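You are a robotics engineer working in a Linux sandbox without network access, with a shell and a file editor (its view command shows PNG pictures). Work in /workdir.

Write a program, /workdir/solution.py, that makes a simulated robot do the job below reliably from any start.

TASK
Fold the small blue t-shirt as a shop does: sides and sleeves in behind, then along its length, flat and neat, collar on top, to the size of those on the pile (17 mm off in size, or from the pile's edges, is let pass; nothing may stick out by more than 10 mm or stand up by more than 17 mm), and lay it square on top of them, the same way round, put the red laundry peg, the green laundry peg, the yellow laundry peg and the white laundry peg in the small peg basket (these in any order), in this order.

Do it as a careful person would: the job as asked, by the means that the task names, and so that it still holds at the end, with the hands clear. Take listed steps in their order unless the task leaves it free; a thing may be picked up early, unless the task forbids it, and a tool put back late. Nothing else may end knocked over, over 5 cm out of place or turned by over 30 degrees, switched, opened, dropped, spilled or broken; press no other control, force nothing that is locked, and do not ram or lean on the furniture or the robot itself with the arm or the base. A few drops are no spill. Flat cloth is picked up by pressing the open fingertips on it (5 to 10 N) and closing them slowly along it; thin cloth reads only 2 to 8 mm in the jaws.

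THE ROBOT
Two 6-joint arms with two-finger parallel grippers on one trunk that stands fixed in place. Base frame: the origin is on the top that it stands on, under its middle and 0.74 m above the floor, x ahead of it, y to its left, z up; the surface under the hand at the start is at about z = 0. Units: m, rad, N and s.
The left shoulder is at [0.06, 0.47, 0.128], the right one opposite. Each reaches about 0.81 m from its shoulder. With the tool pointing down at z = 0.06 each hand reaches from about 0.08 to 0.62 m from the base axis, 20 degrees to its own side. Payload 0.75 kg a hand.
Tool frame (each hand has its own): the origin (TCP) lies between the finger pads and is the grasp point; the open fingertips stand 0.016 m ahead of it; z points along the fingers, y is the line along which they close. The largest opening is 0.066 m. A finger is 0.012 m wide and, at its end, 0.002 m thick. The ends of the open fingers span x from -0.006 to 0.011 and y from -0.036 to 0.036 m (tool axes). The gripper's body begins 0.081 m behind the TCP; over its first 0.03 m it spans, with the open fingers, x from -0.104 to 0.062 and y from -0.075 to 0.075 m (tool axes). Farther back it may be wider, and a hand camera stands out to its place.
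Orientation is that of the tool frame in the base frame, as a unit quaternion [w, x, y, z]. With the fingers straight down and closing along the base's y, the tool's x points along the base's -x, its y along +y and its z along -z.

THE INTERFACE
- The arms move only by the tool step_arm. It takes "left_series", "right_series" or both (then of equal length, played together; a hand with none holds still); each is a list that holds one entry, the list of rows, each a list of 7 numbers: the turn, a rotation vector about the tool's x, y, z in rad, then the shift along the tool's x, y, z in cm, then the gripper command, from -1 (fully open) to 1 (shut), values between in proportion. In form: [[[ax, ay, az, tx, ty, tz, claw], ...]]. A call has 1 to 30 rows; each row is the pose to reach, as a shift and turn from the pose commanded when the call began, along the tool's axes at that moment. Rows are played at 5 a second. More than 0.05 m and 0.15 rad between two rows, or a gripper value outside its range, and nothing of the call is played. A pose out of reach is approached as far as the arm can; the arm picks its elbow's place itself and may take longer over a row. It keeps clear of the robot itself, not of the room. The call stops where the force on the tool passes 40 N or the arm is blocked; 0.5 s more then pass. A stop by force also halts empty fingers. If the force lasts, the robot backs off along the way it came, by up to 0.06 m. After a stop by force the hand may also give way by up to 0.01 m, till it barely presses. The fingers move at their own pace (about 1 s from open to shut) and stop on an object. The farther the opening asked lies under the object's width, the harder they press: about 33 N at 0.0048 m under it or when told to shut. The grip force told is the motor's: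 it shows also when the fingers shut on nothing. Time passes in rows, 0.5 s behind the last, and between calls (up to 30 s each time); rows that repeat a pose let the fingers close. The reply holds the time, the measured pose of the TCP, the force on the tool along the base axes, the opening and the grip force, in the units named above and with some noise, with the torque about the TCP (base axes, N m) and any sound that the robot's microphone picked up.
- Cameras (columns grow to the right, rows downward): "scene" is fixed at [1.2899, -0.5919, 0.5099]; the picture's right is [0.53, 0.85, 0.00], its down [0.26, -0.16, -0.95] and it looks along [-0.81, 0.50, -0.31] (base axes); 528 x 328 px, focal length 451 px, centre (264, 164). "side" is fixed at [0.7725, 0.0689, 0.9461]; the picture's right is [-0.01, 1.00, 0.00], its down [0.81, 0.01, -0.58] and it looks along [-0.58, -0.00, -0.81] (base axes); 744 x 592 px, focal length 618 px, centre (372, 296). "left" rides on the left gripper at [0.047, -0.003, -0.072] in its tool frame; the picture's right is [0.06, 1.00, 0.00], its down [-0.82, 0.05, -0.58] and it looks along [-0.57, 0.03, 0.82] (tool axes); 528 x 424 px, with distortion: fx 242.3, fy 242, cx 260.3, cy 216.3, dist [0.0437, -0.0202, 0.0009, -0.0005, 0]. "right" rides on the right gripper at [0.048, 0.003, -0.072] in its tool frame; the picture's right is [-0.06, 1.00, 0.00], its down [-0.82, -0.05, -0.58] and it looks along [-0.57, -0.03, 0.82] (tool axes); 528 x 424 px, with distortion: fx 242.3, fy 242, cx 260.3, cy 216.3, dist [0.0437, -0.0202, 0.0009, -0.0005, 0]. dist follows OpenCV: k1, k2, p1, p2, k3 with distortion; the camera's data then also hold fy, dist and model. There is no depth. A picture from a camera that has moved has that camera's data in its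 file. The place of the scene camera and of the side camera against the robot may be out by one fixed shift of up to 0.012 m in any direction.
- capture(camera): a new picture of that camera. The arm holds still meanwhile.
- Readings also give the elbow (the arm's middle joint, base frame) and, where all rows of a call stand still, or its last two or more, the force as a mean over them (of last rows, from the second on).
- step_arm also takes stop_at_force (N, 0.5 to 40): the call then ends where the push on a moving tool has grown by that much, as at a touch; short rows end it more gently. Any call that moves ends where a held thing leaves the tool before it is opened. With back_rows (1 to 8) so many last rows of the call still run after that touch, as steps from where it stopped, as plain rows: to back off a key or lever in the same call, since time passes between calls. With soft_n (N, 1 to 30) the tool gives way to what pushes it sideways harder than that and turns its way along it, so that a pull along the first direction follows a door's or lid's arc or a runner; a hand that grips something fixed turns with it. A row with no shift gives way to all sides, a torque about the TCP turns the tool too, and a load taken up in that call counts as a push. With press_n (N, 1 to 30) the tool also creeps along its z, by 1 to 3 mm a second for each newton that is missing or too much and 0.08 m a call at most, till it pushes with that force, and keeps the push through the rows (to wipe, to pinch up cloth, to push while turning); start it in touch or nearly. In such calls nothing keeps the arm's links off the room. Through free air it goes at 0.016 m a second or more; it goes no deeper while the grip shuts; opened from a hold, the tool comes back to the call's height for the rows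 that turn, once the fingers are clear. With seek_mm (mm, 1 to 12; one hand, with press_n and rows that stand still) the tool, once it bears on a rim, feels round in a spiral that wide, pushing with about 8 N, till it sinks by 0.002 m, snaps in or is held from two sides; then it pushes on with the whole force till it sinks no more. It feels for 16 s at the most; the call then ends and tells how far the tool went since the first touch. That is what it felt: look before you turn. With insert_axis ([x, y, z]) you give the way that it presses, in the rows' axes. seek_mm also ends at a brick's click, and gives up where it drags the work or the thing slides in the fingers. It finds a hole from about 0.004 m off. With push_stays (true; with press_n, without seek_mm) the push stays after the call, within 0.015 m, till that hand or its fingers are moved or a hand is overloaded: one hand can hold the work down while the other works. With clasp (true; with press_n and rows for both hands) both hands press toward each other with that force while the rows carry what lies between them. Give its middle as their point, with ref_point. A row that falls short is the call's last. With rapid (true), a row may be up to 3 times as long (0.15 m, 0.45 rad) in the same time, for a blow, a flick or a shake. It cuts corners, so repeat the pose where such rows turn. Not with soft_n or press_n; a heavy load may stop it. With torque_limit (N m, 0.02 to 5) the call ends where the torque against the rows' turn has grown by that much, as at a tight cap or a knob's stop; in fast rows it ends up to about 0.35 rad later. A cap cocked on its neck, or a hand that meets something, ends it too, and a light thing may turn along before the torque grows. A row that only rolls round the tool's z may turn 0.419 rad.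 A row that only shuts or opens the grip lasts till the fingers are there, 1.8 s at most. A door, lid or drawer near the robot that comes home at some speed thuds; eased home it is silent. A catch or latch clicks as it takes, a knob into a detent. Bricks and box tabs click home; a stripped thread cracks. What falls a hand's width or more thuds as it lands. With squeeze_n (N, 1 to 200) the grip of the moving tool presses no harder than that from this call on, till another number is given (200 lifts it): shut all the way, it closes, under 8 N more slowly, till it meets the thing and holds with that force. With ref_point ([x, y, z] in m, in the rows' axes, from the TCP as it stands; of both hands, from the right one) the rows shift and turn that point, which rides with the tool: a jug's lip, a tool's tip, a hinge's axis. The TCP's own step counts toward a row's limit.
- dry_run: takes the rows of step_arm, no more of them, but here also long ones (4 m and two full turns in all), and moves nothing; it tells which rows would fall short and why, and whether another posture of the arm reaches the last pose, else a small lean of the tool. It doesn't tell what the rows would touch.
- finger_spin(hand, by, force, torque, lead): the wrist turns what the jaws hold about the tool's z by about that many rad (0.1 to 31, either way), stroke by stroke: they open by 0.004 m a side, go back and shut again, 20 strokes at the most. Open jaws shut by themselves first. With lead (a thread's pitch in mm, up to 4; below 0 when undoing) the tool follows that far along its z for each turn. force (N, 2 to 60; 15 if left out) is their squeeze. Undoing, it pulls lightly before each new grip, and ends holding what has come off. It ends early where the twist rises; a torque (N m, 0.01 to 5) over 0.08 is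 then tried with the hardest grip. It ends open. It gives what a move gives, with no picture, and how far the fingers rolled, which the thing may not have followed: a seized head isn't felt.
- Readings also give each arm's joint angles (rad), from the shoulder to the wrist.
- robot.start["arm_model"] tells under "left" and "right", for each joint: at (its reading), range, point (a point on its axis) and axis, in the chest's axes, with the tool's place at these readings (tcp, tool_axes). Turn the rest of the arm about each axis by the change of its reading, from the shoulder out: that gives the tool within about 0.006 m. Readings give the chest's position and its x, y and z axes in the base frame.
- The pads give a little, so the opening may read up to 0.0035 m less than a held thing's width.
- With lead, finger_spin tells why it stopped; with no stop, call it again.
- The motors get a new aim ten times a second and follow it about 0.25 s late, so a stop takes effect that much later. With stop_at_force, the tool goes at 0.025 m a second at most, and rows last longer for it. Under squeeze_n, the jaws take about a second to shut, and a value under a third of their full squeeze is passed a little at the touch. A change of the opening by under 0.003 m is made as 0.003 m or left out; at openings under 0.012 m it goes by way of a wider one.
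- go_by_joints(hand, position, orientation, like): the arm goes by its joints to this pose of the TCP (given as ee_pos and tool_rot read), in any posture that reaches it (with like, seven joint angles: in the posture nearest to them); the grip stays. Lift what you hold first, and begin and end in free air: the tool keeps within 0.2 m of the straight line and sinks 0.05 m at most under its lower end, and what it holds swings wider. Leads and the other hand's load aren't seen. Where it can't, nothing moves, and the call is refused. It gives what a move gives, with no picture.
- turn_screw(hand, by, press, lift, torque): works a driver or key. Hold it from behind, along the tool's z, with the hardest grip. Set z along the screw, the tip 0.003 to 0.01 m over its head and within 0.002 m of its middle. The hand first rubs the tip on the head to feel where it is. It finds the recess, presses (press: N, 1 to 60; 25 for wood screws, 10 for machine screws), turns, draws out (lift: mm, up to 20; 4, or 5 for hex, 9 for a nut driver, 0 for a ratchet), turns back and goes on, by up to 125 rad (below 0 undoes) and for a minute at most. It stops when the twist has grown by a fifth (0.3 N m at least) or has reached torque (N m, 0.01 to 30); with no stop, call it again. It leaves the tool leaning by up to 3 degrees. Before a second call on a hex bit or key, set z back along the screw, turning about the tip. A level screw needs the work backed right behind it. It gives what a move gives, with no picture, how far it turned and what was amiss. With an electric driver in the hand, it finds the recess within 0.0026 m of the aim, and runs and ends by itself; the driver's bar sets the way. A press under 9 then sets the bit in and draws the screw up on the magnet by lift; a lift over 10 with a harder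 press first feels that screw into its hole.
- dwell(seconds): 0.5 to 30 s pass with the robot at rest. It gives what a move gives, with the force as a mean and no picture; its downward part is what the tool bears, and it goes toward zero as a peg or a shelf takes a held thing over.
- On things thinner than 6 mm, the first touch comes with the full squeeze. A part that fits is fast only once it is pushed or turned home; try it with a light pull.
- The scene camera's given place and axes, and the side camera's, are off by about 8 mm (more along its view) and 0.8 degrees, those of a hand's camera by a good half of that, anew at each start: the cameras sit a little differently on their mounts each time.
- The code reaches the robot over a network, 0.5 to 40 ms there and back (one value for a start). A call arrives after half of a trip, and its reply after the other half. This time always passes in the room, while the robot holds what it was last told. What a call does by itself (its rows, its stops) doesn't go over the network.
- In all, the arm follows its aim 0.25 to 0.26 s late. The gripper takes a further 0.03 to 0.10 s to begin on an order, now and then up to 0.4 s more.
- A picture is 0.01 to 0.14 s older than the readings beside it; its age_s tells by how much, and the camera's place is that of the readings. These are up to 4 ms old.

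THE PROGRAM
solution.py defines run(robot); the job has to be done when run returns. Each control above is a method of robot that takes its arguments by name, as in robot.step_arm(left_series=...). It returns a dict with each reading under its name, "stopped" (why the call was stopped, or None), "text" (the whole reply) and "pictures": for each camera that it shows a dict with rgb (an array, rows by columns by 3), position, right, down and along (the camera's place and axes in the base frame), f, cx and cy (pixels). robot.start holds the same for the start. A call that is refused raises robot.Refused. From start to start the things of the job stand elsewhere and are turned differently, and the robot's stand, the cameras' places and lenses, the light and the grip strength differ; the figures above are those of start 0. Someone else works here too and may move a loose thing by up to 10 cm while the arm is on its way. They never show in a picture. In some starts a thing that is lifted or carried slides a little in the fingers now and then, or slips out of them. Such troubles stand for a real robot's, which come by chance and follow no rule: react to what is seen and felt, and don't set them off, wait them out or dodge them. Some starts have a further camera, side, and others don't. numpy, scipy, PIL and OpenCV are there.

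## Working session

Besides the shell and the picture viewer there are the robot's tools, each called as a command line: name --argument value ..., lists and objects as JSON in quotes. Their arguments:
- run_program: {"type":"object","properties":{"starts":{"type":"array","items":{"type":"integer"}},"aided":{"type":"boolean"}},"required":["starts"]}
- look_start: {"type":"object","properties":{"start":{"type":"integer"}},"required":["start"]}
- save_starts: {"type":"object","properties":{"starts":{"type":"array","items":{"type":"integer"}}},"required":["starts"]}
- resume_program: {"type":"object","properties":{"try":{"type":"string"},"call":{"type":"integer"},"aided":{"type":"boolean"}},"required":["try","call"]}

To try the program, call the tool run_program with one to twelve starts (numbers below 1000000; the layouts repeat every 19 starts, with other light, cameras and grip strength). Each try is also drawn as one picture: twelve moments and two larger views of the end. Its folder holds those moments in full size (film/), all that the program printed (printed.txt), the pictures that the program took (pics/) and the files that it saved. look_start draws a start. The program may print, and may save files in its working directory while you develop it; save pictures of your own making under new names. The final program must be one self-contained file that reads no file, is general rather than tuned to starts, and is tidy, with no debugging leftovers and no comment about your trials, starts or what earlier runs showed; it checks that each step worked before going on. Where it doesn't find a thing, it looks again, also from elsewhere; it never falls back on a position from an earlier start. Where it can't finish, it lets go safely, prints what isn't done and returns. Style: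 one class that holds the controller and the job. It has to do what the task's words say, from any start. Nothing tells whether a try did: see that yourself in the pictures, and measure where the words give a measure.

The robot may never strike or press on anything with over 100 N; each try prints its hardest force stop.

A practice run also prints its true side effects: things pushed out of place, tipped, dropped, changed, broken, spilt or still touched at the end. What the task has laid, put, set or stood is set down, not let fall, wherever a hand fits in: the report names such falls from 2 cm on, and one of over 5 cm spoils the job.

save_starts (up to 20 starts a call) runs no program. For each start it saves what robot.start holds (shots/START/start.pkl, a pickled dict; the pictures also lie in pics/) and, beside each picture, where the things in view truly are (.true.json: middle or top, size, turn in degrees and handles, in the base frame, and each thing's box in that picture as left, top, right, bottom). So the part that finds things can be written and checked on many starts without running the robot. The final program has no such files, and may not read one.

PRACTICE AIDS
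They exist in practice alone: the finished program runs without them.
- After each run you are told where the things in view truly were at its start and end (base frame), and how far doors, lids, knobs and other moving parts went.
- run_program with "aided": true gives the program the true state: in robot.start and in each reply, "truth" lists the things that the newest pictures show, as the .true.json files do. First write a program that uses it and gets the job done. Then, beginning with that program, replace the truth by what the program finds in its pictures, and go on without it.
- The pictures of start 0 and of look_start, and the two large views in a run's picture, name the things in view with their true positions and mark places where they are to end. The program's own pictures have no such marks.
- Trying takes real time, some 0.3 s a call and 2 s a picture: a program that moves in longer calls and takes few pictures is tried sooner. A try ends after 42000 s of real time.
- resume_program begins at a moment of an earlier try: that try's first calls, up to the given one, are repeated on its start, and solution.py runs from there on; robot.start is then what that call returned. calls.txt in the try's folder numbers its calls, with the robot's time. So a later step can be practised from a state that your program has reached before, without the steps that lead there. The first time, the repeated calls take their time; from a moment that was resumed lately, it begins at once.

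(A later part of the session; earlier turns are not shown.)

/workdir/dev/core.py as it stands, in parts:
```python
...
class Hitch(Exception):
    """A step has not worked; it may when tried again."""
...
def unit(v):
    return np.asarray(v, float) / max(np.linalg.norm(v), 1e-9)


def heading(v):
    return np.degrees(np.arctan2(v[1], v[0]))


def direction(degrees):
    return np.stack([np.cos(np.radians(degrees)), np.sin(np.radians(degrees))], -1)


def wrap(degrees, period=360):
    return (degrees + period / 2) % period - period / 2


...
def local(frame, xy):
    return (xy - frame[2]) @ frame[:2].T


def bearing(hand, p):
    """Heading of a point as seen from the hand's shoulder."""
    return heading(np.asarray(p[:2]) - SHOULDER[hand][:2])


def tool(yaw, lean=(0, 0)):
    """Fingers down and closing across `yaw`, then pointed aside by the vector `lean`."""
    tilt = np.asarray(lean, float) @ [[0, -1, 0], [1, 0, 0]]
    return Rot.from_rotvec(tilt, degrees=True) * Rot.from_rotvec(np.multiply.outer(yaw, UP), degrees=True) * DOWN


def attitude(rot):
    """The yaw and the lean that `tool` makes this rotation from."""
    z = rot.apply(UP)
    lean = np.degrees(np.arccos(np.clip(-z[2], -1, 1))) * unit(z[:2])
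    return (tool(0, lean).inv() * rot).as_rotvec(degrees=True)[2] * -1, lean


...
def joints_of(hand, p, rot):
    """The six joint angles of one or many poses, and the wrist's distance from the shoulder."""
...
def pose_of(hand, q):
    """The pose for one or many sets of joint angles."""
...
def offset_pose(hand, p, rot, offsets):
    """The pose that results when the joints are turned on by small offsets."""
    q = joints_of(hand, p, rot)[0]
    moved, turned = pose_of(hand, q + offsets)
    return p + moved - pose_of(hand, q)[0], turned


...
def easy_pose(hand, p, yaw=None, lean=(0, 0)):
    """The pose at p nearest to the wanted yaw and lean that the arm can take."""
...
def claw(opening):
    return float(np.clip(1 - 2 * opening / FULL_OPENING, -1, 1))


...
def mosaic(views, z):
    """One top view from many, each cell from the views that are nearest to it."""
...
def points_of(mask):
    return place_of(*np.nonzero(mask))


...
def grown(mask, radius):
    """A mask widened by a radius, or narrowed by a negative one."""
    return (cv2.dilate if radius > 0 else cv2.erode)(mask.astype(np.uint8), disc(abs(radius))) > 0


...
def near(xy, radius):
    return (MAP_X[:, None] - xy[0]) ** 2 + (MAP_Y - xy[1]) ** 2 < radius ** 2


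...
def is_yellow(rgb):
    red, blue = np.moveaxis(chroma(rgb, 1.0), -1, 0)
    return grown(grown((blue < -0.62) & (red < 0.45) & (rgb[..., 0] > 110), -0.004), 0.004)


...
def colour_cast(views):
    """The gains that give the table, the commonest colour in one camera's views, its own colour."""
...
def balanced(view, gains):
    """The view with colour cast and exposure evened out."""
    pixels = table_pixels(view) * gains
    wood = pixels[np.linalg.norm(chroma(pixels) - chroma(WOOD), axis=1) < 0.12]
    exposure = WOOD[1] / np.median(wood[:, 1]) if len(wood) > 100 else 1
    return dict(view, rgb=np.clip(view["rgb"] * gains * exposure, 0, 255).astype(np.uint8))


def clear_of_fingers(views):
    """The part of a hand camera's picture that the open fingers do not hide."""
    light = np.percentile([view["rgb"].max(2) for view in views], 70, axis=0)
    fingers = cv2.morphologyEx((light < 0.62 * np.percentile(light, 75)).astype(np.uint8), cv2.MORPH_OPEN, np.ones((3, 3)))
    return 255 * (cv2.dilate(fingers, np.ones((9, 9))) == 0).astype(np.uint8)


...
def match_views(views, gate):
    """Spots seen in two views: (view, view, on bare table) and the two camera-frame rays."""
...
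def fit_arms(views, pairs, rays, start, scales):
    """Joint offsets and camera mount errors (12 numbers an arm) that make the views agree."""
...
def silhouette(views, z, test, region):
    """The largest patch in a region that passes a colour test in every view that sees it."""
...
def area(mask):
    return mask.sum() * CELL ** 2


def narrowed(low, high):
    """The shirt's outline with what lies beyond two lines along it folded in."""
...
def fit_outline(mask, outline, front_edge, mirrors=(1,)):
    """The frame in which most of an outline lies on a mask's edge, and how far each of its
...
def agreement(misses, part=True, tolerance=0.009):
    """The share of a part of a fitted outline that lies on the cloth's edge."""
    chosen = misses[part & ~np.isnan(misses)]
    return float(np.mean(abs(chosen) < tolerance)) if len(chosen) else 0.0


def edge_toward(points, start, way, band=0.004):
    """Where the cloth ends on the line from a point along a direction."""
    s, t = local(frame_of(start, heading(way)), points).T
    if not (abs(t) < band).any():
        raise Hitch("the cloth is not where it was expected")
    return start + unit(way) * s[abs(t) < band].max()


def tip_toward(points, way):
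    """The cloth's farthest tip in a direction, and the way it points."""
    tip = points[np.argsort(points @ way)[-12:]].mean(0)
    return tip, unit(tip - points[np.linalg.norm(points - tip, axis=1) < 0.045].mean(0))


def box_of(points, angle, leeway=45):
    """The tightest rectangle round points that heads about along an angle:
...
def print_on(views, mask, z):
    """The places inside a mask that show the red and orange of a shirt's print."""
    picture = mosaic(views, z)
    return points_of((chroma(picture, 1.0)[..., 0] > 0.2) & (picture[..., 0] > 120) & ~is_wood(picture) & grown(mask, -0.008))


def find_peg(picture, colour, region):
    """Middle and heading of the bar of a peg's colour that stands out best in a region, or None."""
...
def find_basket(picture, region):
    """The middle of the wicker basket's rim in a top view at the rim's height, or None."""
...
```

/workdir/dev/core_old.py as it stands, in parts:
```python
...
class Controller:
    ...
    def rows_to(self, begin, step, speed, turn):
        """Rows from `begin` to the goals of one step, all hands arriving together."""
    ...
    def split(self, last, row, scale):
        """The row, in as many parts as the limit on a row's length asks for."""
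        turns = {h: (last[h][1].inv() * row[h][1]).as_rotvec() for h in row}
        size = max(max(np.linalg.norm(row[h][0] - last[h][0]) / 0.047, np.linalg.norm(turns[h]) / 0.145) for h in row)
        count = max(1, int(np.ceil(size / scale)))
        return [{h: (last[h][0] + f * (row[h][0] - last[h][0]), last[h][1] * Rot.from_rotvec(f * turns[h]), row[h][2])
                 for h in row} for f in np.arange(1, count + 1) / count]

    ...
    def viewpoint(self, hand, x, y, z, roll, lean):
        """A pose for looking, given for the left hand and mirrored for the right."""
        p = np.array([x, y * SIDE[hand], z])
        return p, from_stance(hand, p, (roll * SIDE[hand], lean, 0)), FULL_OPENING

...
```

```bash
cd /workdir/dev; cat > parts/c_ctl.py <<'E'
class ShirtFolder:
    """Drives the two arms and does the job with them."""

    def __init__(self, robot):
        self.robot = robot
        self.reading = dict(robot.start)
        self.errors = {h: np.zeros(12) for h in HANDS}
        self.friction = {h: FRICTION for h in HANDS}
        self.sag = {h: SAG for h in HANDS}
        self.opening = {h: self.width(h) for h in HANDS}
        self.sent, self.aim, self.trim, self.joints, self.slack = {}, {}, {}, {}, {}
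        self.gains, self.clear = {}, {}
        self.front = self.table = self.pile = self.middle_y = self.collar = self.basket = self.basket_home = None
        for hand in HANDS:
            self.resync(hand)

    # ------------------------------------------------------------- readings

    def call(self, name, **arguments):
        reply = getattr(self.robot, name)(**arguments)
        self.reading.update(reply)
        return reply

    def read_pose(self, hand):
        w, x, y, z = self.reading[hand + "_tool_rot"]
        rot = Rot.from_quat([x, y, z, w])
        return self.reading[hand + "_ee_pos"] + FINGERTIP * rot.apply(UP), rot

    def pose(self, hand):
        """Where the fingertips truly are, as far as the calibration tells."""
        return offset_pose(hand, *self.read_pose(hand), self.errors[hand][:6])

    def width(self, hand):
        return self.reading[hand + "_gripper_width"]

    def load(self, hand):
        return self.reading[hand + "_ft_force"][2]

    def holds(self, hand):
        return self.opening[hand] == 0 and self.width(hand) > 0.001

    def check_grip(self, *hands):
        if not all(self.holds(h) for h in hands):
            raise Hitch("the fingers are empty")

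    def resync(self, hand):
        """Command the pose that the hand has, so that later rows start from a known one."""
        self.sent[hand], self.aim[hand] = self.read_pose(hand), self.pose(hand)
        self.joints[hand] = joints_of(hand, *self.aim[hand])[0]
        self.trim[hand], self.slack[hand] = np.zeros(6), np.zeros(6)
        with suppress(self.robot.Refused):
            self.call("go_by_joints", hand=hand, position=list(self.reading[hand + "_ee_pos"]),
                      orientation=list(self.reading[hand + "_tool_rot"]), like=list(self.reading[hand + "_joint angles"]))

    # --------------------------------------------------------------- motion

    def follow(self, *steps, speed=0.036, hold=0, trimmed=False, **options):
        """Play steps, each {hand: (position, rotation, opening)}; what is None or left out stays.
        A step may also give its own "speed", its least number of "rows", and "ramp" for fingers
        that move along with it. With `trimmed`, the misses noted by `note_miss` are made up for."""
        hands = [h for h in HANDS if any(h in step for step in steps)]
        scale = 3 if options.get("rapid") else 1
        rows = [{h: (*self.aim[h], self.opening[h]) for h in hands}]
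        for step in steps:
            rows += rows_to(rows[-1], step, step.get("speed", speed), 0.11 * scale)
        for h in hands:
            self.trim[h] *= trimmed
            self.aim[h] = rows[-1][h][:2]
        commands = [{h: self.sent[h] for h in hands}]
        for row in rows[1:] + rows[-1:] * hold:
            commands += split(commands[-1], {h: (*self.command_for(h, *row[h][:2]), row[h][2]) for h in hands}, scale)
        del commands[0]
        while commands:
            far = [any((self.sent[h][1].inv() * row[h][1]).magnitude() > 2.6 for h in hands) for row in commands[:30]]
            count = (far + [True]).index(True)
            self.send(commands[:count], options)
            del commands[:count]

    def send(self, commands, options):
        series = {h: [] for h in commands[0]}
        for row in commands:
            for h, (to, turned, opening) in row.items():
                p, rot = self.sent[h]
                shift = rot.inv().apply(to - FINGERTIP * turned.apply(UP) - p) + FINGERTIP * UP
                series[h].append([*(rot.inv() * turned).as_rotvec().tolist(), *(100 * shift).tolist(), claw(opening)])
        reply = self.call("step_arm", **{h + "_series": [rows] for h, rows in series.items()}, **options)
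        for h, (to, turned, opening) in commands[-1].items():
            self.sent[h], self.opening[h] = (to, turned), opening
        if reply["stopped"] or "out of reach" in reply["text"]:
            for h in series:
                self.opening[h] = 0 if self.reading[h + "_gripper_force"] > 5 else self.width(h)
                self.resync(h)
            raise Hitch(f"the move ended early ({reply['stopped'] or 'out of reach'})")

    def command_for(self, hand, p, rot):
        """The command that brings the hand to a pose despite joint offsets, sag and friction."""
        p, rot = p + self.trim[hand][:3], Rot.from_rotvec(self.trim[hand][3:]) * rot
        q, limit = joints_of(hand, p, rot)[0], self.friction[hand]
        self.slack[hand] = np.clip(self.slack[hand] + 3 * (q - self.joints[hand]), -limit, limit)
        self.joints[hand] = q
        return offset_pose(hand, p, rot, self.slack[hand] + self.sag[hand] - self.errors[hand][:6])

    def note_miss(self, hands):
        """Note by how much each hand has missed its aim, for the trimmed moves that follow."""
        for h in hands:
            (p, rot), (now, turned) = self.aim[h], self.pose(h)
            miss = np.r_[p - now, (rot * turned.inv()).as_rotvec()]
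            self.trim[h] = np.clip(self.trim[h] + miss, *np.outer([-1, 1], [0.02] * 3 + [0.05] * 3))

    def moved(self, hands, shift, opening=None):
        """A step that shifts hands from where they are aimed."""
        return {h: (self.aim[h][0] + shift, None, opening) for h in hands}

    def travel(self, goals, hold=1):
        """Take empty hands quickly through free air, rising first where they are low."""
        rises = {h: (at(self.aim[h][0], 0.12),) for h in goals if self.aim[h][0][2] < 0.085}
        self.follow(*([rises] if rises else []), goals, speed=0.07, hold=hold, rapid=True)

    def touch_down(self, poses, opening, force):
        """Set the open fingertips on the table at these poses, pressing with about this force."""
        self.travel({h: (p + 0.09 * UP, rot, opening) for h, (p, rot) in poses.items()}, hold=0)
        self.follow(self.moved(poses, -0.06 * UP), speed=0.025, hold=1)
        self.note_miss(poses)
        free = {h: self.load(h) for h in poses}
        self.follow(self.moved(poses, -0.03 * UP), speed=0.015, trimmed=True)
        for _ in range(3):
            lack = {h: force - (self.load(h) - free[h]) for h in poses}
            if max(lack.values()) < 0.4 * force:
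                break
            self.follow({h: (self.aim[h][0] - UP * np.clip(lack[h] / STIFFNESS, 0, 0.004),) for h in poses}, trimmed=True)

    def pinch(self, grips, opening=0.034):
        """Pinch up the cloth at {hand: (position, rotation, side)}. With a side, the finger
        opposite it stays on the spot and the other sweeps the cloth's edge in from that side."""
        sweeps = {}
        for h, (_, rot, side) in grips.items():
            line = rot.apply([0, 1, 0])
            sweeps[h] = line * np.sign(line[:2] @ side) / 2
        self.touch_down({h: (p + sweeps[h] * opening, rot) for h, (p, rot, _) in grips.items()}, opening, 8)
        spots = {h: self.aim[h][0] - sweeps[h] * opening for h in grips}
        self.follow({**{h: (spots[h] + sweeps[h] * 0.012, None, 0.012) for h in grips}, "rows": 2, "ramp": True},
                    {h: (spots[h] + sweeps[h] * 0.003, None, 0) for h in grips},
                    {h: (at(spots[h], spots[h][2] + 0.001),) for h in grips},
                    {**{h: (at(spots[h], 0.012),) for h in grips}, "rows": 2}, trimmed=True)
        self.check_grip(*grips)

    def release(self, hands, away):
        """Let go of cloth that trails from the fingers, and draw them back from it."""
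        self.follow(self.moved(hands, 0.004 * UP, 0.018), {**self.moved(hands, at(0.022 * away, 0.024)), "rows": 2},
                    self.moved(hands, at(0.028 * away, 0.09)), trimmed=True)

    def let_go(self):
        """Bring what the hands hold back over the table, set it down and lift them clear."""
        full = [h for h in HANDS if self.holds(h)]
        if any(self.aim[h][0][0] > self.front - 0.03 for h in full):
            with suppress(Hitch):
                self.follow({h: easy_pose(h, np.clip(self.aim[h][0], (0, -1, 0.1), (0.2, 1, 0.2))) for h in full})
        high = [h for h in full if self.holds(h) and self.aim[h][0][2] > 0.02]
        if high:
            with suppress(Hitch):
                self.follow({h: easy_pose(h, at(self.aim[h][0], min(self.aim[h][0][2], 0.1)), *attitude(self.aim[h][1])) for h in high})
                self.follow({h: (at(self.aim[h][0], 0.01),) for h in high}, speed=0.01, stop_at_force=15)
        with suppress(Hitch):
            self.follow({h: (self.aim[h][0] + 0.003 * UP, None, max(self.opening[h], self.width(h) + 0.016)) for h in HANDS},
                        {h: (at(self.aim[h][0], max(self.aim[h][0][2], 0.1)),) for h in HANDS})

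    def attempt(self, step, *arguments, tries=4):
        """Do a step, and again if it goes wrong."""
        for left in reversed(range(tries)):
            try:
                return step(*arguments)
            except Hitch as hitch:
                print(f"{step.__name__}: {hitch}")
                self.let_go()
                if not left or isinstance(hitch, Spoilt):
                    raise

    # -------------------------------------------------------------- looking

    def capture(self, hand):
        picture = self.call("capture", camera=hand)["pictures"][hand]
        p, rot = self.read_pose(hand)
        axes = np.stack([picture[k] for k in ("right", "down", "along")], 1)
        view = {k: picture[k] for k in ("rgb", "f", "fy", "cx", "cy", "dist")}
        view.update(hand=hand, joints=joints_of(hand, p, rot)[0], lens=rot.inv().apply(picture["position"] - p),
                    mount=rot.inv().as_matrix() @ axes)
        return view

    def placed(self, view):
        """The view with its camera put where the calibration has it."""
        e = self.errors[view["hand"]]
        p, rot = pose_of(view["hand"], view["joints"] + e[:6])
        return dict(view, position=p + rot.apply(view["lens"] + e[6:9]), clear=self.clear[view["hand"]],
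                    axes=(rot * Rot.from_rotvec(e[9:])).as_matrix() @ view["mount"])

    def look(self, hand):
        return balanced(self.placed(self.capture(hand)), self.gains[hand])

    def survey(self):
        """Views of the table from both hands, high above it."""
        self.travel({h: viewpoint(h, *OVERLOOK) for h in HANDS}, hold=2)
        return [self.look(h) for h in HANDS]

    def peek(self, hand, spot, height, yaw=None):
        """A view of one spot from close above it."""
        yaw = bearing(hand, spot) if yaw is None else yaw
        self.travel({hand: (*easy_pose(hand, at(spot - (0.3 * height - 0.02) * direction(yaw), height), yaw), FULL_OPENING)}, hold=2)
        return self.look(hand)

    def stand_by(self, hand):
        self.travel({hand: viewpoint(hand, *STAND_BY)}, hold=0)

    def calibrate(self):
        """Find each arm's joint offsets, friction and camera mount from overlapping views of the table."""
        views, lags = [], {h: [] for h in HANDS}
        self.travel({h: viewpoint(h, *STAND_BY) for h in HANDS})
        for stop in TOUR:
            self.follow({h: viewpoint(h, *stop) for h in HANDS}, hold=2)
            for h in HANDS:
                views.append(self.capture(h))
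                lags[h].append((self.slack[h] / self.friction[h], self.joints[h] - self.errors[h][:6] - views[-1]["joints"]))
        for h in HANDS:
            friction, sag = fit_lag(*np.array(lags[h]).transpose(1, 2, 0))
            self.friction[h], self.sag[h] = np.maximum(self.friction[h] + friction, 0.3 * FRICTION), self.sag[h] + sag
            self.clear[h] = clear_of_fingers([v for v in views if v["hand"] == h])
            self.gains[h] = colour_cast([self.placed(v) for v in views if v["hand"] == h])
        views = [balanced(self.placed(v), self.gains[v["hand"]]) for v in views]
        errors = np.zeros(24)
        for gate, scales in ((0.11, (40, 20, 10, 5, 3, 2, 2)), (0.04, (3, 2, 1.5, 1, 1, 1))):
            pairs, rays = match_views([self.placed(v) for v in views], gate)
            if len(pairs) < 200:
                raise Hitch("the hand cameras show too little of the table")
            errors, misfit = fit_arms(views, pairs, rays, errors, scales)
            self.errors = dict(zip(HANDS, errors.reshape(2, 12)))
        if misfit > 2:
            raise Hitch("the views do not agree")
        self.aim = {h: self.pose(h) for h in HANDS}
        self.front = front_edge(mosaic([self.placed(v) for v in views], 0))
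        self.table = (MAP_X[:, None] < self.front + 0.03) & (MAP_Y > -0.56)

E
cat > parts/d_job.py <<'E'
    # ------------------------------------------------------ basket and pegs

    def locate_basket(self):
        """Look at the basket where it was last seen, and search for it if it is not there."""
        for search in (self.basket is None, True):
            if search:
                views = self.survey() + [self.peek(RIGHT, spot, 0.28) for spot in (np.array([0.2, -0.25]), BASKET_PARK)]
                self.stand_by(LEFT)
                self.basket = find_basket(mosaic(views, BASKET_TOP), self.table)
            if self.basket is not None:
                view = self.peek(RIGHT, self.basket, 0.24)
                middle = find_basket(mosaic([view], BASKET_TOP), near(self.basket, 0.03))
                if middle is not None:
                    self.basket = middle
                    return view
        raise Hitch("the basket is not in view")

    def move_basket(self, goal):
        """Carry the basket by its rim, just above the table and without turning it."""
        self.locate_basket()
        if goal is BASKET_PARK and self.basket_home is None:
            self.basket_home = self.basket
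        outward = direction(20)
        rot = tool(110, -20 * outward)
        grip, place = (at(middle + 0.078 * outward, 0.028) for middle in (self.basket, goal))
        self.travel({RIGHT: (grip + at(0.03 * outward, 0.1), rot, 0.045)}, hold=0)
        self.follow({RIGHT: (grip,)}, {RIGHT: (None, None, 0)}, speed=0.025, hold=1)
        self.check_grip(RIGHT)
        self.note_miss([RIGHT])
        lift, lane = 0.014 * UP, at(BASKET_LANE + 0.078 * outward, 0.028)
        way = [lane] if (grip[0] - lane[0]) * (place[0] - lane[0]) < 0 else []
        self.follow(*({RIGHT: (p + lift, rot)} for p in (grip, *way, place)), speed=0.03, trimmed=True)
        self.check_grip(RIGHT)
        self.follow({RIGHT: (place,), "rows": 2}, {RIGHT: (None, None, 0.04)},
                    {RIGHT: (place + at(0.02 * outward, 0.08),)}, trimmed=True)
        self.basket = goal
        self.locate_basket()
        if np.linalg.norm(self.basket - goal) > 0.025:
            raise Hitch("the basket is not where it should be")

    def locate_pegs(self, colours):
        """The pegs' places and headings, from more viewpoints until all are found."""
        views, pegs = self.survey(), {}
        self.stand_by(LEFT)
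        for spot in (None, (0.35, -0.3), (0.3, -0.05), (0.1, -0.2), (0.38, -0.47)):
            if spot:
                views = [self.peek(RIGHT, np.array(spot), 0.28)]
            picture = mosaic(views, PEG_TOP)
            region = self.table & (MAP_Y < 0.25) & ~near((0, 0), 0.07) & ~grown(is_yellow(picture) & (MAP_Y > 0.15), 0.02)
            for colour in colours:
                pegs[colour] = pegs.get(colour) or find_peg(picture, colour, region)
            if all(pegs.values()):
                return pegs
        raise Hitch("not all pegs are in view")

    def pick_peg(self, colour, spot, angle):
        """Take a peg that was last seen at a spot; tells its heading in the fingers."""
        own = bearing(RIGHT, spot)
        view = self.peek(RIGHT, spot, 0.13, own + wrap(angle - own, 180))
        found = find_peg(mosaic([view], PEG_TOP), colour, near(spot, 0.06))
        if not found:
            raise Hitch(f"the {colour} peg is no longer there")
        spot, angle = found
        p, rot = peg_pose(spot, angle)
        self.follow({RIGHT: (p + 0.03 * UP, rot, 0.036)}, hold=1)
        self.note_miss([RIGHT])
        self.follow({RIGHT: (p,), "speed": 0.015}, {RIGHT: (None, None, 0)}, {RIGHT: (p + 0.022 * UP,), "rows": 2}, trimmed=True)
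        if not 0.006 < self.width(RIGHT) < 0.026:
            raise Hitch(f"the {colour} peg is not in the fingers")
        return angle

    def set_peg_down(self, held, spot, angle, floor, over):
        """Carry the held peg at the height `over` and lay it on a floor at a spot and heading."""
        p, rot = self.aim[RIGHT]
        place, turned = at(spot, p[2] - 0.02 + floor), turned_to(spot, rot, angle - held)
        self.follow({RIGHT: (at(p, over),)}, {RIGHT: (at(spot, over), turned)}, speed=0.04, hold=1)
        self.check_grip(RIGHT)
        self.note_miss([RIGHT])
        self.follow({RIGHT: (place,), "speed": 0.02}, {RIGHT: (None,)}, {RIGHT: (None, None, self.width(RIGHT) + 0.012)},
                    {RIGHT: (at(spot, 0.09),)}, trimmed=True)

    def clear_pegs(self):
        """Lay the pegs aside that lie where the shirt is to be spread."""
        for _ in range(3):
            pegs = self.locate_pegs(PEG_COLOURS)
            in_the_way = [c for c in sorted(pegs, key=lambda c: pegs[c][0][1]) if bar(*pegs[c])[:, 1].max() > PEG_LIMIT]
            if not in_the_way:
                return
            for colour in in_the_way:
                place = free_place([bar(*peg) for c, peg in pegs.items() if c != colour], self.front)
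                self.set_peg_down(self.pick_peg(colour, *pegs[colour]), *place, floor=0, over=0.028)
                pegs[colour] = place
        raise Hitch("pegs are still in the way")

    def pegs_outside(self):
        """The colours of the pegs that are not seen lying in the basket."""
        picture = mosaic([self.locate_basket()], PEG_TOP + BASKET_FLOOR)
        return [c for c in PEG_COLOURS if not find_peg(picture, c, near(self.basket, 0.06), WICKER)]

    def stow_pegs(self):
        outside = self.pegs_outside()
        pegs = self.locate_pegs(outside)
        for colour in outside:
            spot = self.basket + (0.024 * (list(PEG_COLOURS).index(colour) - 1.5), 0)
            self.set_peg_down(self.pick_peg(colour, *pegs[colour]), spot, 90, floor=BASKET_FLOOR, over=0.07)
            if colour in self.pegs_outside():
                raise Hitch(f"the {colour} peg is not in the basket")

    def make_room(self):
        self.attempt(self.locate_pile)
        self.middle_y = min(0, corners(self.pile, PILE_SIZE)[:, 1].min() - 0.25)
        self.attempt(self.move_basket, BASKET_PARK)
        self.attempt(self.clear_pegs)

    # ---------------------------------------------------- spreading the shirt

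    def locate_pile(self):
        """The pile's frame: its first axis runs from the collar to the fold."""
        self.stand_by(RIGHT)
        mask = self.pile is not None and near(self.pile[2], 0.01)
        if self.pile is None:
            mask = silhouette(self.survey(), PILE_EDGE, is_yellow, self.table & (MAP_Y > 0.1))
        if not np.any(mask):
            raise Hitch("the pile is not in view")
        self.pile, spot = None, points_of(mask).mean(0)
        view = self.peek(LEFT, spot, 0.30)
        mask = silhouette([view], PILE_EDGE, is_yellow, near(spot, 0.22))
        if not 0.03 < area(mask) < 0.048:
            raise Hitch("the pile is not in full view")
        self.pile = box_of(points_of(mask), 0)[0]

    def see_shirt(self, z=0.004):
        views = self.survey()
        mask = silhouette(views, z, is_blue, self.table & (MAP_X[:, None] > -0.1))
        if area(mask) < 0.01:
            views += [self.peek(h, np.array([0.25, 0.3 * SIDE[h]]), 0.3) for h in HANDS]
            mask = silhouette(views[2:], z, is_blue, self.table)
        if area(mask) < 0.01:
            raise Hitch("the shirt is not in view")
        return views, mask

    def lay_out(self, span, shift, end):
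        """Lift the cloth by both grips, hang it beyond the table's front edge and draw it in over
        that edge, which smooths it. The grips end `span` apart at x = `end`, `shift` off the middle."""
        left, right = (self.aim[h][0][:2] for h in HANDS)
        start, angle, y = (left + right) / 2, 90 + wrap(heading(left - right) - 90), self.middle_y + shift
        twist = {h: attitude(self.aim[h][1])[0] - angle for h in HANDS}

        def both(xy, z, lean=0, share=1):
            line = angle + share * (90 - angle)
            return {h: easy_pose(h, at(xy + SIDE[h] * span / 2 * direction(line), z), line + twist[h], (lean, 0)) for h in HANDS}

        hang, out = np.array([0.40, y]), np.array([self.front + 0.07, y])
        self.follow(*(both(start + f * (hang - start), z, 0, share)
                      for f, z, share in ((0.05, 0.12, 0.05), (0.3, 0.28, 0.4), (0.65, 0.36, 0.72), (1, 0.37, 1))))
        self.check_grip(*HANDS)
        self.follow(both(out - (0.015, 0), 0.34), both(out, 0.10), both(out - (0.09, 0), 0.04, 20),
                    both((end + 0.045, y), 0.025, 28), both((end, y), 0.007, 33))
        self.check_grip(*HANDS)
        self.release(HANDS, np.array([-1.0, 0]))

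    def hang_out(self, points):
        """Lift the cloth by one tip and lay it down at full length."""
        long = box_of(points, 90)[1][0] > 0.3
        for hand, end in ((RIGHT, (0.39, -0.345)), (LEFT, (0.30, -0.15))):
            for turn in (0, -30, 30, -60, 60, 180):
                grip = tip_grip(hand, points, direction(turn + (100 if long else -90)), self.front)
                if grip:
                    self.stand_by(LEFT if hand == RIGHT else RIGHT)
                    self.pinch({hand: grip})
                    top, yaw = np.array([0.19, 0.09]), attitude(grip[1])[0]
                    roll = wrap(yaw - bearing(hand, grip[0]))
                    way = [at(grip[0], 0.15), at((grip[0][:2] + top) / 2, 0.38), at(top, 0.51), at(top, 0.51),
                           *(at(top + f * (end - top), z) for f, z in ((0.15, 0.44), (0.5, 0.24), (0.85, 0.05), (1, 0.012)))]
                    self.follow(*({hand: easy_pose(hand, p, bearing(hand, p) + roll)} for p in way))
                    self.check_grip(hand)
                    return self.release([hand], unit(end - top))
        raise Hitch("no tip of the cloth is within reach")

    def spread_shirt(self):
        """Work the shirt flat, print up, and fold its first side in behind."""
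        stretched = False
        for _ in range(12):
            views, mask = self.see_shirt()
            points = points_of(mask)
            frame, misses = fit_outline(mask, OUTLINE, self.front)
            face_up = len(print_on(views, mask, 0.004)) > 100
            if face_up and agreement(misses) > 0.8:
                fold = fold_line_hold(frame, self.front)
                if fold:
                    self.pinch(fold[0], 0.03)
                    self.collar = fold[3]
                    return self.lay_out(*fold[1:3], 0.125)
            hold = area(mask) > 0.055 and edge_hold(frame, misses, points, face_up, self.front)
            if not hold and not stretched:
                hold = end_hold(points, self.front)
            stretched = bool(hold)
            if hold:
                self.pinch(hold[0])
                self.lay_out(*hold[1:3], 0.095)
            else:
                self.hang_out(points)
        raise Spoilt("the shirt does not come flat")

    # ------------------------------------------------------ folding the shirt

    def fold_second_side(self):
        """Carry the hem corner and the sleeve of the open side over the back."""
        mask = self.see_shirt()[1]
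        points, outline = points_of(mask), narrowed(-FOLD_LINE, 1)
        frame, misses = fit_outline(mask, outline, self.front, (1, -1))
        if agreement(misses) < 0.7 or frame[1][0] < 0.8:
            raise Spoilt("the first side is not folded flat")
        self.collar, out = frame[0], frame[1]
        folded = np.median([local(frame, edge_toward(points, on(frame, s, 0), -out))[1] for s in np.linspace(0.04, 0.36, 9)])
        crease = folded + PACKET_SIZE[1] - FOLD_BULGE
        hem = edge_toward(points, on(frame, 0.02, 0.13), -frame[0])
        sleeve = tip_toward(points[local(frame, points)[:, 0] > 0.28], out)[0]
        spots = sorted([edge_toward(points, hem + 0.016 * frame[0], out) - BITE * out, sleeve - BITE * out], key=lambda xy: -xy[1])
        grips = {h: grip_at(h, spot, out, 20, self.front) for h, spot in zip(HANDS, spots)}
        if not all(grips.values()):
            raise Spoilt("the open side is out of reach")
        self.pinch(grips)

        def swung(angle, lean, rise=0.0, slack=0.0):
            step = {}
            for h, spot in zip(HANDS, spots):
                radius, (cos, sin) = local(frame, spot)[1] - crease, direction(angle)
                p = at(spot + (radius * (cos - 1) + slack) * out, 0.008 + rise + 0.85 * radius * sin)
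                step[h] = easy_pose(h, p, attitude(grips[h][1])[0], lean * out)
            return step

        self.follow(swung(30, 0, slack=-0.005), swung(60, 5, slack=-0.005), swung(90, 12), swung(120, 22),
                    swung(150, 32, 0.004, 0.005), swung(180, 38, 0.008, 0.008), speed=0.03, trimmed=True)
        self.check_grip(*HANDS)
        self.release(HANDS, -out)

    def see_strip(self):
        """The frame of the shirt with both sides folded in, and its points."""
        points = points_of(self.see_shirt(0.008)[1])
        frame, size = box_of(points, heading(self.collar))
        if not (0.39 < size[0] < 0.46 and abs(size[1] - PILE_SIZE[1]) < 0.022):
            raise Spoilt("the sides are not folded in neatly")
        self.collar = frame[0]
        hem = np.median([edge_toward(points, on(frame, 0, t), -frame[0]) @ frame[0] for t in (-0.06, -0.04, 0.04, 0.06)])
        frame[2] += (hem - frame[2] @ frame[0]) * frame[0]
        return frame, points

    def turn_strip(self):
        """Swing the half-folded shirt round on the table till its hem lies at the mast."""
        goal = np.array([np.clip(self.front - 0.425, 0.048, 0.075), 0])
        frame = self.see_strip()[0]
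        for _ in range(3):
            turn = -heading(frame[0])
            if abs(turn) < 6 and (abs(frame[2] - goal) < (0.012, 0.018)).all():
                return frame
            spots = on(frame, np.array(TURN_GRIPS), np.zeros(2))
            hands = (RIGHT, LEFT) if frame[0][1] > 0 else (LEFT, RIGHT)
            grips = {h: grip_at(h, spot, frame[1], 40, self.front, turn) for h, spot in zip(hands, spots)}
            if not all(grips.values()):
                raise Spoilt("the folded shirt is out of reach")
            self.pinch({h: (p, rot, np.zeros(2)) for h, (p, rot, _) in grips.items()}, 0.024)
            start, end = spots.mean(0), goal + (np.mean(TURN_GRIPS), 0)
            steps = []
            for f in np.linspace(0.1, 1, 10):
                middle = start + (end - start) * (min(1, 1.6 * f), f * f) + (0.02 * np.sin(np.pi * f), 0)
                turned = Rot.from_euler("z", f * turn, degrees=True)
                steps.append({h: easy_pose(h, at(middle, 0.01) + 0.98 * turned.apply(at(spot - start, 0)), attitude(grips[h][1])[0] + f * turn)
                              for h, spot in zip(hands, spots)})
            self.follow(*steps, speed=0.03, trimmed=True)
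            self.check_grip(*HANDS)
            self.follow(self.moved(HANDS, -0.004 * UP, 0.022), self.moved(HANDS, at((0.01, 0), 0.09)), speed=0.025, trimmed=True)
            frame = self.see_strip()[0]
        raise Hitch("the shirt does not lie straight")

    def fold_length(self):
        """Carry the shoulders over onto the hem."""
        frame = self.attempt(self.turn_strip)
        angle = heading(frame[0])

        def both(s, z, lean=0, t=0.07):
            tip = Rot.from_rotvec(-lean * at(direction(angle + 90), 0), degrees=True)
            return {h: (at(on(frame, s, t * SIDE[h]), z), tip * tool(angle - 90 * SIDE[h], 28 * direction(angle - 90 * SIDE[h]))) for h in HANDS}

        held = min(SHOULDER_GRIP, self.front - 0.03 - frame[2][0])
        self.travel(both(0.33, 0.2, t=0.13), hold=0)
        self.pinch({h: (p, rot, np.zeros(2)) for h, (p, rot) in both(held, 0).items()}, 0.036)
        approach = self.pile[2][0] + self.pile[2][1] * self.pile[0][1] / self.pile[0][0]
        pulled = held + np.clip(approach - 0.067, 0.11, 0.19) - frame[2][0]
        end = pulled - 2 * held + 2 * SHIRT_LENGTH - 2 * PACKET_SIZE[0] - LENGTH_SLACK
        arc = ((0.065, 0.08, 15), (0.22, 0.12, 25), (0.475, 0.13, 35), (0.755, 0.10, 38), (0.91, 0.06, 38), (1, 0.028, 38))
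        self.follow({**both(pulled, 0.035, 5), "speed": 0.025}, *(both(pulled + f * (end - pulled), z, lean) for f, z, lean in arc),
                    speed=0.03, trimmed=True)
        self.check_grip(*HANDS)
        self.follow(self.moved(HANDS, 0.002 * UP, 0.022), {**both(end - 0.022, 0.05, 38, 0.082), "rows": 2},
                    both(end - 0.022, 0.12, 38, 0.12), both(0.16, 0.22, 10, 0.2), trimmed=True)
        self.collar = -frame[0]

    def see_packet(self):
        """The frame of the folded shirt, with its first axis from the collar to the fold, and its size."""
        frame, size = box_of(points_of(self.see_shirt(0.018)[1]), heading(-self.collar))
        if (abs(size - PILE_SIZE) > 0.025).any():
            raise Spoilt("the folded shirt is not of the pile's size")
        self.collar = -frame[0]
        return frame, size

    # ----------------------------------------------------- stacking the shirt

    def lift_onto_pile(self):
        """Take the folded shirt by its side and draw it up onto the pile, so that it stays supported."""
        self.locate_pile()
        frame, size = self.see_packet()
        self.stand_by(RIGHT)
        along = size[0] / 2 - BALANCE
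        edge, side, goal_side = on(frame, along, size[1] / 2), frame[1], self.pile[1]

        def facing(way, lean):
            return tool(heading(way) - 90, -lean * unit(way))

        def jaws(opening, z):
            return at(edge + (opening / 2 * np.cos(np.radians(30)) - SCOOP) * side, z + opening / 4)

        self.touch_down({LEFT: (jaws(0.062, 0), facing(side, 30))}, 0.062, 5)
        z = self.aim[LEFT][0][2] - jaws(0.062, 0)[2]
        self.follow({LEFT: (jaws(0.012, z), None, 0.012), "rows": 6, "ramp": True}, {LEFT: (jaws(0.008, z + 0.001), None, 0)},
                    {LEFT: (jaws(0.008, 0.02),), "rows": 2}, trimmed=True)
        self.check_grip(LEFT)
        last = on(self.pile, along, size[1] / 2 - SCOOP + OVERSHOOT)
        path = towing_path(self.aim[LEFT][0][:2], side, last, goal_side, local(self.pile, frame[2]))
        self.follow(*({LEFT: (p, facing(way, lean))} for p, way, lean in path), speed=0.022)
        self.check_grip(LEFT)
        self.follow({LEFT: (None, None, 0.024)}, {LEFT: (at(last + 0.05 * goal_side, 0.062),)},
                    {LEFT: (at(last + 0.07 * goal_side, 0.13),)}, speed=0.02)

    def fold_shirt(self):
        for step in (self.spread_shirt, self.fold_second_side, self.fold_length, self.lift_onto_pile):
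            self.attempt(step)

    def do_job(self):
        steps = [("the arms are not calibrated", lambda: self.attempt(self.calibrate, tries=2)),
                 ("the table is not cleared", self.make_room),
                 ("the shirt is not folded and laid on the pile", lambda: self.attempt(self.fold_shirt, tries=1)),
                 ("the basket is not back in its place", lambda: self.attempt(self.move_basket, self.basket_home)),
                 ("the pegs are not in the basket", lambda: self.attempt(self.stow_pegs, tries=6))]
        for _, step in steps:
            step()


def run(robot):
    ShirtFolder(robot).do_job()
E
```

```text
(no output)
```

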